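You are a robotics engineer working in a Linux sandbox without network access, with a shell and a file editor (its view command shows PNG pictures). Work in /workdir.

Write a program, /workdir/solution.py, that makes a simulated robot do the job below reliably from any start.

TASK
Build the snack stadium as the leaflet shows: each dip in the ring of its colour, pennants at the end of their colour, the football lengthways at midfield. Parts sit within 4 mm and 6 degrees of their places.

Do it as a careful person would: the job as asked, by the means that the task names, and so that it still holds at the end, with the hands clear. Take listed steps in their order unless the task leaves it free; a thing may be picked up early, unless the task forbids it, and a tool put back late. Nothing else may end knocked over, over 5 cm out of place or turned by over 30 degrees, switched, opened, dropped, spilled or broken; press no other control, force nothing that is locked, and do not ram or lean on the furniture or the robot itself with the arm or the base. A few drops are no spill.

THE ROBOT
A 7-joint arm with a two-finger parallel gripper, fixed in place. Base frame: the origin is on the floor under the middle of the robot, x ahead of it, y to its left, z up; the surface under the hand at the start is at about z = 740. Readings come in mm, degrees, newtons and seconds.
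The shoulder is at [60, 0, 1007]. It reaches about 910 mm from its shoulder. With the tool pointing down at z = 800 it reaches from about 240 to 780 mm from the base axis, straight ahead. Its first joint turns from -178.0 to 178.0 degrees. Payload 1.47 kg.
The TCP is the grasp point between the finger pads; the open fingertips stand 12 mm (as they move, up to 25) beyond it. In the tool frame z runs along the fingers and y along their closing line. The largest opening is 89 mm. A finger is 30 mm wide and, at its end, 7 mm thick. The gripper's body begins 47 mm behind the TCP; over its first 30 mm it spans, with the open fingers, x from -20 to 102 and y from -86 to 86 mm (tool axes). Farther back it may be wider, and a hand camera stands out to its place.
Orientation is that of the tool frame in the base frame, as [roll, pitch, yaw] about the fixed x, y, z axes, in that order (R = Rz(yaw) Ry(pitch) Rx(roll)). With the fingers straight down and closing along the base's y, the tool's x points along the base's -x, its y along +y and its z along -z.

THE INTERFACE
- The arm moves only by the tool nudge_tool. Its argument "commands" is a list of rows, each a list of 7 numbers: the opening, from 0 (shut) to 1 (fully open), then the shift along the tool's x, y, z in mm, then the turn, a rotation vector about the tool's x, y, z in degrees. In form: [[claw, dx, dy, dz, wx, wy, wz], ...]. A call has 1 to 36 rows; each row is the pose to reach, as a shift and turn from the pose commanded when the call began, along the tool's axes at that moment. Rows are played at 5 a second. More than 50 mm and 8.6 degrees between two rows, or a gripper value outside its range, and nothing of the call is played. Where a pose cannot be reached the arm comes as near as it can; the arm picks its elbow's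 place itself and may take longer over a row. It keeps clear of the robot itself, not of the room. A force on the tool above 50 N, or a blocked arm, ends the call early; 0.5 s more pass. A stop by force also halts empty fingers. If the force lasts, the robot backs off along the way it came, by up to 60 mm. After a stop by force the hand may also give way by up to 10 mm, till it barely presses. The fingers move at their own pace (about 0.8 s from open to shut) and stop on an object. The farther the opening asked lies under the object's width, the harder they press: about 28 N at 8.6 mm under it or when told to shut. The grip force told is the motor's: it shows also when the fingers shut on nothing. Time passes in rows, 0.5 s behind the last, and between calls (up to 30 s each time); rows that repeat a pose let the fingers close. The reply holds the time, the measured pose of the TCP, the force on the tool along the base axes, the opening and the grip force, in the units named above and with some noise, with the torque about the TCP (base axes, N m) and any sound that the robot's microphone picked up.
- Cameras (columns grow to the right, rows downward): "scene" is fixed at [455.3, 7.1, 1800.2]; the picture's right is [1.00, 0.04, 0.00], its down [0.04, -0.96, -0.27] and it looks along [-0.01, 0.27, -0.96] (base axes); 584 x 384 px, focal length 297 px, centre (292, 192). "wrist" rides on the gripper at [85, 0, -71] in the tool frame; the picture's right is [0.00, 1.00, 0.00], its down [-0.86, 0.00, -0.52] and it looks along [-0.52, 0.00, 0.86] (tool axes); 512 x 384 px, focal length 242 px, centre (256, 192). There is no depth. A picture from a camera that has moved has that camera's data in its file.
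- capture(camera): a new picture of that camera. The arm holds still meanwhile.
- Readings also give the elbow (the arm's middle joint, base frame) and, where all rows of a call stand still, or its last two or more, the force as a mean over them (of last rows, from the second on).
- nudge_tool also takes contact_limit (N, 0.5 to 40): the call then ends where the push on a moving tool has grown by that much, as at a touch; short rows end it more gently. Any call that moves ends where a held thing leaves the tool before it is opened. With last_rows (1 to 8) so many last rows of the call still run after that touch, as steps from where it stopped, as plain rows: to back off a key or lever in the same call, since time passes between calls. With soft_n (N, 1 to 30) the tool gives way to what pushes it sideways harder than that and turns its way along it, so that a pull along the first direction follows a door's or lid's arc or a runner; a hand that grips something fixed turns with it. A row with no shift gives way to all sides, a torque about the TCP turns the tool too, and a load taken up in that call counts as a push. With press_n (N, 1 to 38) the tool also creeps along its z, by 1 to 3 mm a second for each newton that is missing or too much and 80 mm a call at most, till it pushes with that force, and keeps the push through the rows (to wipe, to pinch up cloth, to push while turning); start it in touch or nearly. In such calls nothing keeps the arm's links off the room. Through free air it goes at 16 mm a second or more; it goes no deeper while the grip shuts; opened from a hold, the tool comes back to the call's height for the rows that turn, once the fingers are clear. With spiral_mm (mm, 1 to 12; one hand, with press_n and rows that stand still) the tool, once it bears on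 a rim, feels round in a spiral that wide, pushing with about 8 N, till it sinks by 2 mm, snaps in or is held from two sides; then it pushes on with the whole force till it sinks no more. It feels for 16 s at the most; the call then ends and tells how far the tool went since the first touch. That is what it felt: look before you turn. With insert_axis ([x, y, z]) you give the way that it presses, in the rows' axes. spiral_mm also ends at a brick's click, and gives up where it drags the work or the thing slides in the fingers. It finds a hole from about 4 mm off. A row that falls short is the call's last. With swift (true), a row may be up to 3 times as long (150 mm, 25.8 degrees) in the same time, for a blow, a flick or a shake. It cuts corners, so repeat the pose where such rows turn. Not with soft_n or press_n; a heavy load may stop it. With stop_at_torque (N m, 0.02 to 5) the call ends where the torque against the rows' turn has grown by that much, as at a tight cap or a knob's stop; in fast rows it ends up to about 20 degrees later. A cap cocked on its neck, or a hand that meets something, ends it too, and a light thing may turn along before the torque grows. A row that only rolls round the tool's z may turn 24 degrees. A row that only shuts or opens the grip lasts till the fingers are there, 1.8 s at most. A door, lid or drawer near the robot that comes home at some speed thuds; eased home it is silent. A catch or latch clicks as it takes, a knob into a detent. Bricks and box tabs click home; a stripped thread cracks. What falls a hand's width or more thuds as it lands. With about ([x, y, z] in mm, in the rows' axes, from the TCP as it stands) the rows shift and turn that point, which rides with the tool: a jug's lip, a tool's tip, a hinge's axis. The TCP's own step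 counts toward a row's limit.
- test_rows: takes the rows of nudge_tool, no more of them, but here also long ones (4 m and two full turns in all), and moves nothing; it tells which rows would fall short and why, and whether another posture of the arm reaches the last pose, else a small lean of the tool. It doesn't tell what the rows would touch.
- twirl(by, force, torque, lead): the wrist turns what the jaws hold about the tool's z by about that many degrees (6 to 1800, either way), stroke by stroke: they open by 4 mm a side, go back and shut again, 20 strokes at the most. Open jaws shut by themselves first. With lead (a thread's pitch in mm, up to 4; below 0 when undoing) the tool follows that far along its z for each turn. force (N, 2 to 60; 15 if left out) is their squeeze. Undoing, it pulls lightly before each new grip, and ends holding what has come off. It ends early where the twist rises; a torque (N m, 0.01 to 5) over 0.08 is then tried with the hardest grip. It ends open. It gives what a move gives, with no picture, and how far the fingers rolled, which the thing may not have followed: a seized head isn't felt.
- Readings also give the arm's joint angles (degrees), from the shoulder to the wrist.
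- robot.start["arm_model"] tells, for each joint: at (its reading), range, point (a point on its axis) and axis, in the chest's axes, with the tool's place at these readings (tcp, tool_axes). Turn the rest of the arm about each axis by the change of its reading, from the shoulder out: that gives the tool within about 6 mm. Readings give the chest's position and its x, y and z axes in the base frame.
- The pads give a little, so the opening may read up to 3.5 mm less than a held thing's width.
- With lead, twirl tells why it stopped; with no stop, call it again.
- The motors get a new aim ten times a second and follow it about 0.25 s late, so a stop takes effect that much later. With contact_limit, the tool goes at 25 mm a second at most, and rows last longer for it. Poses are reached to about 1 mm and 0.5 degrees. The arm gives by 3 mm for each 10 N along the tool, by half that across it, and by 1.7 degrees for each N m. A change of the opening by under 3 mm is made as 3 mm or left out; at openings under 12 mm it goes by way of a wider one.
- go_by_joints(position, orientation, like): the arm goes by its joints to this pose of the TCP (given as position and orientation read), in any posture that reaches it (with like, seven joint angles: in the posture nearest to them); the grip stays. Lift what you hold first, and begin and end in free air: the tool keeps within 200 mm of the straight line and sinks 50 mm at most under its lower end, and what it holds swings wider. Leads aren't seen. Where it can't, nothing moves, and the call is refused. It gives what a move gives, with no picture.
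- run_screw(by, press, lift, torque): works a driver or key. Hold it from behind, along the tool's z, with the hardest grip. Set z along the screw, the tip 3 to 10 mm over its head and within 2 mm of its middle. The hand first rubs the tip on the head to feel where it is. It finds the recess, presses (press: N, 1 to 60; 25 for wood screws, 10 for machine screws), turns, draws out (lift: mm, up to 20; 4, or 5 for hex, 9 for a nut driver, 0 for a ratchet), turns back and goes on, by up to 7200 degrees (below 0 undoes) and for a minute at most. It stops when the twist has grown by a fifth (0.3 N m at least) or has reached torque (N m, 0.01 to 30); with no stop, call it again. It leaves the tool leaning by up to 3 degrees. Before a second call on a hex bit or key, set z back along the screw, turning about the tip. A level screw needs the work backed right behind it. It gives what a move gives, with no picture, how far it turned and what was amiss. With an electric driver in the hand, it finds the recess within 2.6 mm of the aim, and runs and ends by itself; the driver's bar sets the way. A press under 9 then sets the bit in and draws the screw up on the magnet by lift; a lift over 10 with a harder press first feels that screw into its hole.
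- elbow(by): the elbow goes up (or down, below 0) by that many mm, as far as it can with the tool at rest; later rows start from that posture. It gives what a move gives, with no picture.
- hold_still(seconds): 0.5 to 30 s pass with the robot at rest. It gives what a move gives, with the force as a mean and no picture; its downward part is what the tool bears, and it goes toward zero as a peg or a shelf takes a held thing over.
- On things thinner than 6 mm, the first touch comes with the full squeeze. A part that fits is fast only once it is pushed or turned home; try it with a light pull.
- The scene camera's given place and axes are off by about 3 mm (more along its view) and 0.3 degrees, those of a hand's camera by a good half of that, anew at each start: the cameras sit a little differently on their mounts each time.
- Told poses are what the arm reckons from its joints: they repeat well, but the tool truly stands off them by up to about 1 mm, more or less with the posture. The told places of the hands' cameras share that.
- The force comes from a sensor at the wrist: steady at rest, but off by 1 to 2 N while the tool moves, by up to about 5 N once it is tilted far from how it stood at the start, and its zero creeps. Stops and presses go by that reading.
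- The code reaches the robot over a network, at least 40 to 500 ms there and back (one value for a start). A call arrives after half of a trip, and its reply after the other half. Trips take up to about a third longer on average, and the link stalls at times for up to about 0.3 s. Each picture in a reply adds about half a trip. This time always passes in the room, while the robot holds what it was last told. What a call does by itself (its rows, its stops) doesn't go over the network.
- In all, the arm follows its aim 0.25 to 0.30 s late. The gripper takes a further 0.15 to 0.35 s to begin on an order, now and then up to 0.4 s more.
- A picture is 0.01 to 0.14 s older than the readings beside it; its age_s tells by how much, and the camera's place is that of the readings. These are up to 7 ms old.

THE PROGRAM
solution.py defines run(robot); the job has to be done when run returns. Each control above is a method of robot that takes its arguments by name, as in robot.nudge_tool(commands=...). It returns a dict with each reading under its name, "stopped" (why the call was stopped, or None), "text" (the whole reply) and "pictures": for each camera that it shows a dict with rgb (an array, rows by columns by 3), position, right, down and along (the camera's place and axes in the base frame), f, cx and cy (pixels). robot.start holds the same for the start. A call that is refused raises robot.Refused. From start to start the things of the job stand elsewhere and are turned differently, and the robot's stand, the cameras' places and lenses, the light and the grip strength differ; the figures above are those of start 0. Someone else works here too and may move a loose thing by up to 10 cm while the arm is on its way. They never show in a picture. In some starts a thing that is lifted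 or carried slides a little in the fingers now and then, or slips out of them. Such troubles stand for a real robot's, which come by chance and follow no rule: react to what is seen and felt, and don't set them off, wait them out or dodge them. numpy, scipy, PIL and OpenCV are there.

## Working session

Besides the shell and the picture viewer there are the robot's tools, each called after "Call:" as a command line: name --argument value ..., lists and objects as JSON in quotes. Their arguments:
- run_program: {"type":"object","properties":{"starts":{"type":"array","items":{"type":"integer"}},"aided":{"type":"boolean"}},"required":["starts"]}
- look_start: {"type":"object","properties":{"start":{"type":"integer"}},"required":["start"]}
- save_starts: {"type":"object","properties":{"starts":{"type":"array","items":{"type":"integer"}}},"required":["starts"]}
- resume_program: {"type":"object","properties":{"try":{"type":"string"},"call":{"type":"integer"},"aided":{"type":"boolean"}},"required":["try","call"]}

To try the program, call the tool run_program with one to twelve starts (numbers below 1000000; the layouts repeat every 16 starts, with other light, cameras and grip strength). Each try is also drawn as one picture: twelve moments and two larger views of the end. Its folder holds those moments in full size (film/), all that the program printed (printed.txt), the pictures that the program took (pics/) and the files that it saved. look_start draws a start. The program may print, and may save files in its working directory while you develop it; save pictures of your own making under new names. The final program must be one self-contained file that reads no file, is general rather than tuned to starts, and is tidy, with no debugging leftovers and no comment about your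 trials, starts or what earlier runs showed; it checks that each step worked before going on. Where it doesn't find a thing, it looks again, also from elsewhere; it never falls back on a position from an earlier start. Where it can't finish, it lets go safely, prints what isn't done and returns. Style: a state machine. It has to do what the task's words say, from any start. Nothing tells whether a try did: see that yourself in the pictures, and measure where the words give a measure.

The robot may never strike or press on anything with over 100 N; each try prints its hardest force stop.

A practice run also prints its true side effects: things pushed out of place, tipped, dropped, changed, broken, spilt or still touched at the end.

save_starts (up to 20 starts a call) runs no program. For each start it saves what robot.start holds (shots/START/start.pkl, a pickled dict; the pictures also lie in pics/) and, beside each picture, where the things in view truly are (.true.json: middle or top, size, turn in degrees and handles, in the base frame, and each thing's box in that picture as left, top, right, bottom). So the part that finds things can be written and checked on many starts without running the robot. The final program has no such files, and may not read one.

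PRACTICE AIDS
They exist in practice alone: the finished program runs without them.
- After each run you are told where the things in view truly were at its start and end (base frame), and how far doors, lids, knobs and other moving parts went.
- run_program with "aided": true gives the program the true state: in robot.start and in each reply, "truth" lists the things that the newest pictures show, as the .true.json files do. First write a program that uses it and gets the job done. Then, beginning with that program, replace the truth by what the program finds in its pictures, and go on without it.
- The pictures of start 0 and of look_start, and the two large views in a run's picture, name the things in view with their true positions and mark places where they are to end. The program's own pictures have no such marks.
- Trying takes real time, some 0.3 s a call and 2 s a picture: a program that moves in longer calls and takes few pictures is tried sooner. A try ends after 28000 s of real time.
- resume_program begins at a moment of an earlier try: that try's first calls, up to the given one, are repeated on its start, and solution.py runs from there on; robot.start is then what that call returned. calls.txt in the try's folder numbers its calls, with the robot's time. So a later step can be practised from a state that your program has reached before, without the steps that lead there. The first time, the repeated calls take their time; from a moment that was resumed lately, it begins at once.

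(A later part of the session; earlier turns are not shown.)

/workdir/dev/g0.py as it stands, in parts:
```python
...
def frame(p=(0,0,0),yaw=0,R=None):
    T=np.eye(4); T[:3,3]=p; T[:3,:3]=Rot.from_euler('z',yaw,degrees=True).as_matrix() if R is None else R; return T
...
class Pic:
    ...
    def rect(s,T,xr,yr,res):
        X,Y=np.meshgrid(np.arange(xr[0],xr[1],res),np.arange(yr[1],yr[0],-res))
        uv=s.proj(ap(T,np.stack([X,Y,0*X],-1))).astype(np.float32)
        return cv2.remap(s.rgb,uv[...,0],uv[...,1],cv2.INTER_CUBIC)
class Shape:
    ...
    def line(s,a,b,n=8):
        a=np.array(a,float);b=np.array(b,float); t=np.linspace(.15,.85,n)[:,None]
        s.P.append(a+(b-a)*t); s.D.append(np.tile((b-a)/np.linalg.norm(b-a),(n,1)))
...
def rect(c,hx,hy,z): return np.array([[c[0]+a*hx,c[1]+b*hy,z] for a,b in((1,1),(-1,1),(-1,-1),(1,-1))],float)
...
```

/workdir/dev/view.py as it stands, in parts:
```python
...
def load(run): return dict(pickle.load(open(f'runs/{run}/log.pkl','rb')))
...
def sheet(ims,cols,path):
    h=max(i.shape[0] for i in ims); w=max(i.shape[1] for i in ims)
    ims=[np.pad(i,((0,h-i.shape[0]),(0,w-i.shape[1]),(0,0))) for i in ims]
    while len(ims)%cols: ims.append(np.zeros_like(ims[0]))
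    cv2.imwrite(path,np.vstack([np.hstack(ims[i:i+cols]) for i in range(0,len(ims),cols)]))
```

View /workdir/tmp/a.png

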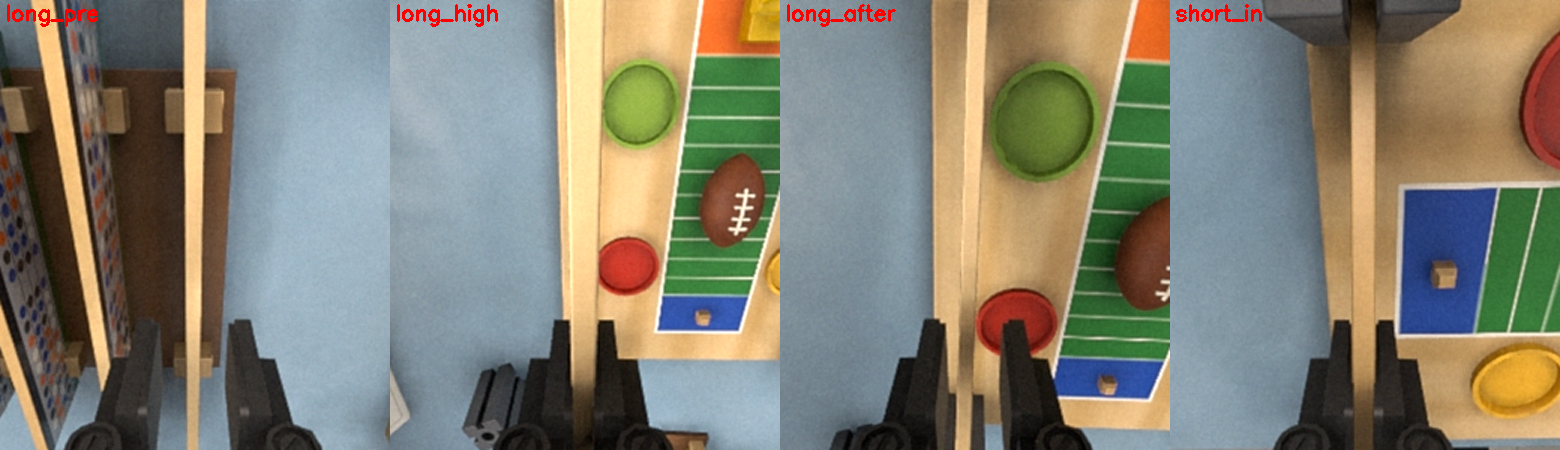

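```bash
cd /workdir; mkdir -p src; cat > src/a_geometry.py <<'EOF'
# ---------------------------------------------------------------- geometry

UP = np.array([0.0, 0.0, 1.0])
inv = np.linalg.inv
norm = np.linalg.norm


def pose(position=(0, 0, 0), rotation=np.eye(3)):
    T = np.eye(4)
    T[:3, :3], T[:3, 3] = rotation, position
    return T


def shift(x, y, z):
    return pose((x, y, z))


def turn(axis, degrees):
    return pose(rotation=Rotation.from_euler(axis, degrees, degrees=True).as_matrix())


def flat(x, y, z, yaw):
    return shift(x, y, z) @ turn("z", yaw)


def twist(step):
    """The pose of six numbers: a shift in mm and a rotation vector in degrees."""
    return pose(step[:3], Rotation.from_rotvec(step[3:], degrees=True).as_matrix())


def untwist(T):
    return np.r_[T[:3, 3], Rotation.from_matrix(T[:3, :3]).as_rotvec(degrees=True)]


def apply(T, points):
    return np.asarray(points, float) @ T[:3, :3].T + T[:3, 3]


def unit(v):
    return v / np.maximum(norm(v, axis=-1, keepdims=True), 1e-9)


def wrap(degrees):
    return (degrees + 180) % 360 - 180


def bearing(v):
    return np.degrees(np.arctan2(v[1], v[0]))


def swing(a, b):
    """The smallest turn that takes direction a to direction b."""
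    axis = np.cross(a, b)
    return twist(np.r_[0, 0, 0, unit(axis) * np.degrees(np.arctan2(norm(axis), a @ b))])


def about(point, T):
    return shift(*point) @ T @ shift(*-np.asarray(point, float))


def gap(A, B):
    """Distance in mm and angle in degrees between two poses."""
    step = untwist(inv(A) @ B)
    return norm(step[:3]), norm(step[3:])
EOF
cat > dev/survey.py <<'EOF'
import numpy as np, cv2, pickle
from scipy.spatial.transform import Rotation
exec_geometry
DOWN=turn('y',180)
SH=np.array([60.,0,1007])
CAM=np.array([85.,0,-71])
def polar(T):
    az=bearing(T[:3,3]-SH); lean=swing(DOWN[:3,:3]@T[2,:3],UP)
    h=bearing((T@inv(lean@DOWN))[:3,0])
    return np.r_[az,norm((T[:3,3]-SH)[:2]),T[2,3],wrap(h-az-180),untwist(lean)[3:5]]
def unpolar(q):
    return shift(SH[0],SH[1],q[2])@turn('z',q[0])@shift(q[1],0,0)@turn('z',q[3]+180)@twist(np.r_[0,0,0,q[4:],0])@DOWN
class Arm:
    def __init__(s,r): s.r=r; s.take(r.start); s.aim=s.at; s.log=[]
    def take(s,a): s.last=a; s.at=pose(a['position'],Rotation.from_euler('xyz',a['orientation'],degrees=True).as_matrix())
    def play(s,P):
        for i in range(0,len(P),36):
            s.take(s.r.nudge_tool(commands=[[1.0,*map(float,untwist(inv(s.aim)@T))] for T in P[i:i+36]])); s.aim=P[i:i+36][-1]
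            if gap(s.aim,s.at)[0]>4 or s.last['stopped']: print(s.last['text']); s.aim=s.at; return
    def go(s,T):
        a,b=polar(s.aim),polar(T); n=1
        while True:
            P=[unpolar(a+(b-a)*k/n) for k in range(n+1)]
            g=np.max([gap(x,y) for x,y in zip(P,P[1:])],0)
            if g[0]<45 and g[1]<8: break
            n+=1
        s.play(P[1:]+P[-1:])
    def shot(s,name,cam='wrist'):
        a=s.r.capture(camera=cam); s.log.append((name,dict(a['pictures'][cam],at=s.at,opening=s.last['opening'],truth=a.get('truth'),joints=s.last['joint angles'])))
def view(az,r,z,spin,tilt):
    T=unpolar(np.r_[az,r,z,spin,0,-tilt]); return T@shift(*-CAM)
def run(robot):
    A=Arm(robot); c=robot.start['pictures']['scene']
    mid=c['position']+c['along']*(740-c['position'][2])/c['along'][2]; a0=bearing(mid-SH)
    side=1 if polar(A.aim)[0]>a0 else -1
    print('start',robot.start['joint angles'],polar(A.aim).round())
    A.go(shift(0,0,max(0,1060-A.aim[2,3]))@A.aim)
    for i,d in enumerate((56,28,0,-28,-56)):
        A.go(view(a0+side*d,390,1120,0,-22)); A.shot('near%d'%i)
        if i==0: print(A.last['joint angles'],A.last['elbow']); A.take(robot.elbow(by=80)); print(A.last['joint angles'],A.last['elbow'],gap(A.at,A.aim),A.last['stopped'])
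    for i,d in enumerate((-50,-30,-10,10,30,50)):
        A.go(view(a0+side*d,570,1150,0,-33)); A.shot('far%d'%i)
    A.shot('scene','scene')
    b=[t for t in robot.start['truth'] if t['name']=='stadium field'][0]['centre']
    az=bearing(np.array(b)-SH)
    for i,(spin,tilt,d) in enumerate(((-135,0,250),(-45,-20,200),(45,0,250),(135,-20,200),(0,0,180))):
        R=unpolar(np.r_[az,0,0,spin,0,-tilt])[:3,:3]
        A.go(pose(np.r_[b[:2],752]-R@np.array([-.4,0,.917])*d-R@CAM,R)); A.shot('cal%d'%i)
    print(A.last['joint angles'])
    if abs(c['f']-511.3)<.1:
        A.go(view(0,400,1150,0,0))
        for i,sp in enumerate((0,90)):
            if i==0: A.go(unpolar(np.r_[0,400,1350,0,0,88]))
            else: A.play([A.aim@turn('z',k*7.5) for k in range(1,13)])
            A.shot('grip%d'%i,'scene')
            A.take(robot.nudge_tool(commands=[[.14,0,0,0,0,0,0]]*4)); A.shot('gripc%d'%i,'scene')
    pickle.dump(A.log,open('log.pkl','wb'))
EOF
python3 - <<'EOF'
s=open('/workdir/dev/survey.py').read().replace('exec_geometry',open('/workdir/src/a_geometry.py').read())
open('/workdir/solution.py','w').write(s)
exec(s)
T=unpolar(np.r_[30,400,900,20,5,-10]); print(polar(T), T[:3,:3].round(2)); print(view(0,390,1120,0,-22).round(2))
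EOF
```

```text
[ 30. 400. 900.  20.   5. -10.] [[ 0.64  0.77 -0.05]
 [ 0.75 -0.63 -0.19]
 [-0.17  0.09 -0.98]]
[[ 9.30000e-01 -0.00000e+00  3.70000e-01  3.97790e+02]
 [-0.00000e+00 -1.00000e+00 -0.00000e+00  0.00000e+00]
 [ 3.70000e-01  0.00000e+00 -9.30000e-01  1.02233e+03]
 [ 0.00000e+00  0.00000e+00  0.00000e+00  1.00000e+00]]
```

Call:
run_program --starts '[4]' --aided true

```text
start 4: the program ran to its end; ended at 64 s after 44 calls; force stops 0; side effects: none; picture: runs/007_start4/film.png
truly, at the start (base frame, mm): stadium field middle [427.0, -68.0, 761.0], turned -89.0 degrees; corner tower middle [304.0, 145.0, 778.0], turned -96.0 degrees; corner tower middle [598.0, 215.0, 778.0], turned -97.0 degrees; corner tower middle [428.0, 189.0, 778.0], turned -147.0 degrees; corner tower middle [617.0, -38.0, 778.0], turned -159.0 degrees; long stadium wall middle [417.0, 249.0, 777.0], turned 0.0 degrees; long stadium wall middle [417.0, 289.0, 777.0], turned 0.0 degrees; short stadium wall middle [417.0, 329.0, 777.0], turned 0.0 degrees; short stadium wall middle [417.0, 369.0, 777.0], turned 0.0 degrees; salsa dip middle [436.0, -287.0, 758.0], turned -92.0 degrees; guacamole dip middle [319.0, -289.0, 758.0], turned 93.0 degrees; queso dip middle [383.0, -360.0, 758.0], turned -92.0 degrees; sour cream dip middle [292.0, -372.0, 758.0], turned 10.0 degrees; goal post middle [628.0, -376.0, 792.0], turned -146.0 degrees; goal post middle [600.0, -252.0, 792.0], turned 156.0 degrees; scoreboard middle [449.0, -391.0, 767.0], turned -85.0 degrees
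truly, at the end (base frame, mm): stadium field middle [427.0, -68.0, 761.0], turned -89.0 degrees; corner tower middle [304.0, 145.0, 778.0], turned -96.0 degrees; corner tower middle [598.0, 215.0, 778.0], turned -97.0 degrees; corner tower middle [428.0, 189.0, 778.0], turned -147.0 degrees; corner tower middle [617.0, -38.0, 778.0], turned -159.0 degrees; long stadium wall middle [417.0, 249.0, 777.0], turned 0.0 degrees; long stadium wall middle [417.0, 289.0, 777.0], turned 0.0 degrees; short stadium wall middle [417.0, 329.0, 777.0], turned 0.0 degrees; short stadium wall middle [417.0, 369.0, 777.0], turned 0.0 degrees; salsa dip middle [436.0, -287.0, 758.0], turned -92.0 degrees; guacamole dip middle [319.0, -289.0, 758.0], turned 93.0 degrees; queso dip middle [383.0, -360.0, 758.0], turned -92.0 degrees; sour cream dip middle [292.0, -372.0, 758.0], turned 10.0 degrees; goal post middle [628.0, -376.0, 792.0], turned -146.0 degrees; goal post middle [600.0, -252.0, 792.0], turned 156.0 degrees; scoreboard middle [449.0, -391.0, 767.0], turned -85.0 degrees
start [84.5, -42.3, -58.2, 120.4, -35.0, 86.0, -142.8] [   6.  393. 1036.  174.    0.   -0.]
[52.4, -46.6, -5.8, 153.0, -6.6, 51.4, 5.3] [-44.1, -143.0, 1245.7]
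[52.4, -46.5, -5.9, 153.0, -6.6, 51.5, 5.2] [-44.1, -143.0, 1245.7] (np.float64(0.33601681928318883), np.float64(0.13940955049167125)) None
[53.6, -20.9, -65.1, 147.9, -27.2, 44.9, 20.5]
```

```bash
cd /workdir; cat > dev/gv.py <<'EOF'
import sys; sys.path.insert(0,'dev')
from g0 import *; from view import load,sheet
R=load('007_start4')
for n,c in R.items(): print(n,c['joints'])
ims=[]
for n in ['grip0','gripc0','grip1','gripc1']:
    c=R[n]; p=Pic(c)
    if n[-1]=='0': T=c['at']@frame(R=np.array([[0,0,1],[0,1,0],[-1,0,0.]]).T@np.eye(3)); T=c['at']@frame(R=np.c_[[0,0,1],[0,1,0],[-1,0,0]])
    else: T=c['at']@frame(R=np.c_[[0,0,1],[1,0,0],[0,1,0]])
    im=p.rect(T,(-260,40),(-100,120),.33)[...,::-1].copy(); im=np.clip(im*1.5,0,255).astype(np.uint8)
    for x in range(-260,41,20): cv2.putText(im,str(x),(int((x+260)/.33),12),0,.4,(0,0,255)); cv2.line(im,(int((x+260)/.33),0),(int((x+260)/.33),1120),(0,160,0),1)
    for y in range(-100,121,20): cv2.putText(im,str(y),(0,int((120-y)/.33)),0,.4,(0,0,255)); cv2.line(im,(0,int((120-y)/.33)),(1440,int((120-y)/.33)),(0,160,0),1)
    ims.append(im)
sheet(ims,2,'tmp/a.png')
EOF
python3 dev/gv.py
```

```text
near0 [52.4, -46.6, -5.8, 153.0, -6.6, 51.4, 5.3]
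near1 [33.8, -47.6, -13.7, 152.7, -14.9, 52.8, 12.1]
near2 [14.8, -49.5, -20.6, 152.1, -23.1, 55.1, 18.9]
near3 [-3.8, -52.5, -27.5, 151.4, -31.3, 58.4, 25.2]
near4 [-22.6, -56.7, -33.3, 150.4, -38.8, 63.3, 31.8]
far0 [2.8, -19.8, -59.3, 126.6, -32.7, 33.7, 23.4]
far1 [16.7, -17.1, -54.3, 127.1, -27.5, 32.2, 19.8]
far2 [27.9, -14.4, -46.5, 127.6, -20.3, 30.8, 14.3]
far3 [40.3, -12.8, -39.3, 127.8, -16.1, 29.9, 11.6]
far4 [49.1, -11.2, -28.7, 128.0, -11.3, 29.3, 8.4]
far5 [61.4, -10.6, -21.2, 128.1, -8.5, 29.3, 6.5]
scene [61.4, -10.6, -21.2, 128.1, -8.5, 29.3, 6.5]
cal0 [19.1, -19.3, -30.2, 143.7, -11.8, 53.6, 142.8]
cal1 [28.5, -21.9, -28.7, 159.0, -46.7, 38.3, 93.0]
cal2 [61.5, -30.7, -65.4, 137.8, -32.1, 60.5, -17.7]
cal3 [84.0, -58.9, -90.9, 121.5, -43.1, 78.9, -108.0]
cal4 [53.6, -20.9, -65.1, 147.9, -27.2, 44.9, 20.5]
grip0 [28.8, -55.5, -22.6, 137.2, -78.7, 15.6, 59.9]
gripc0 [28.8, -55.5, -22.6, 137.2, -78.7, 15.6, 59.9]
grip1 [11.7, -51.5, -15.0, 140.2, -59.4, 3.1, 137.9]
gripc1 [11.7, -51.4, -15.0, 140.2, -59.5, 3.1, 137.9]
```

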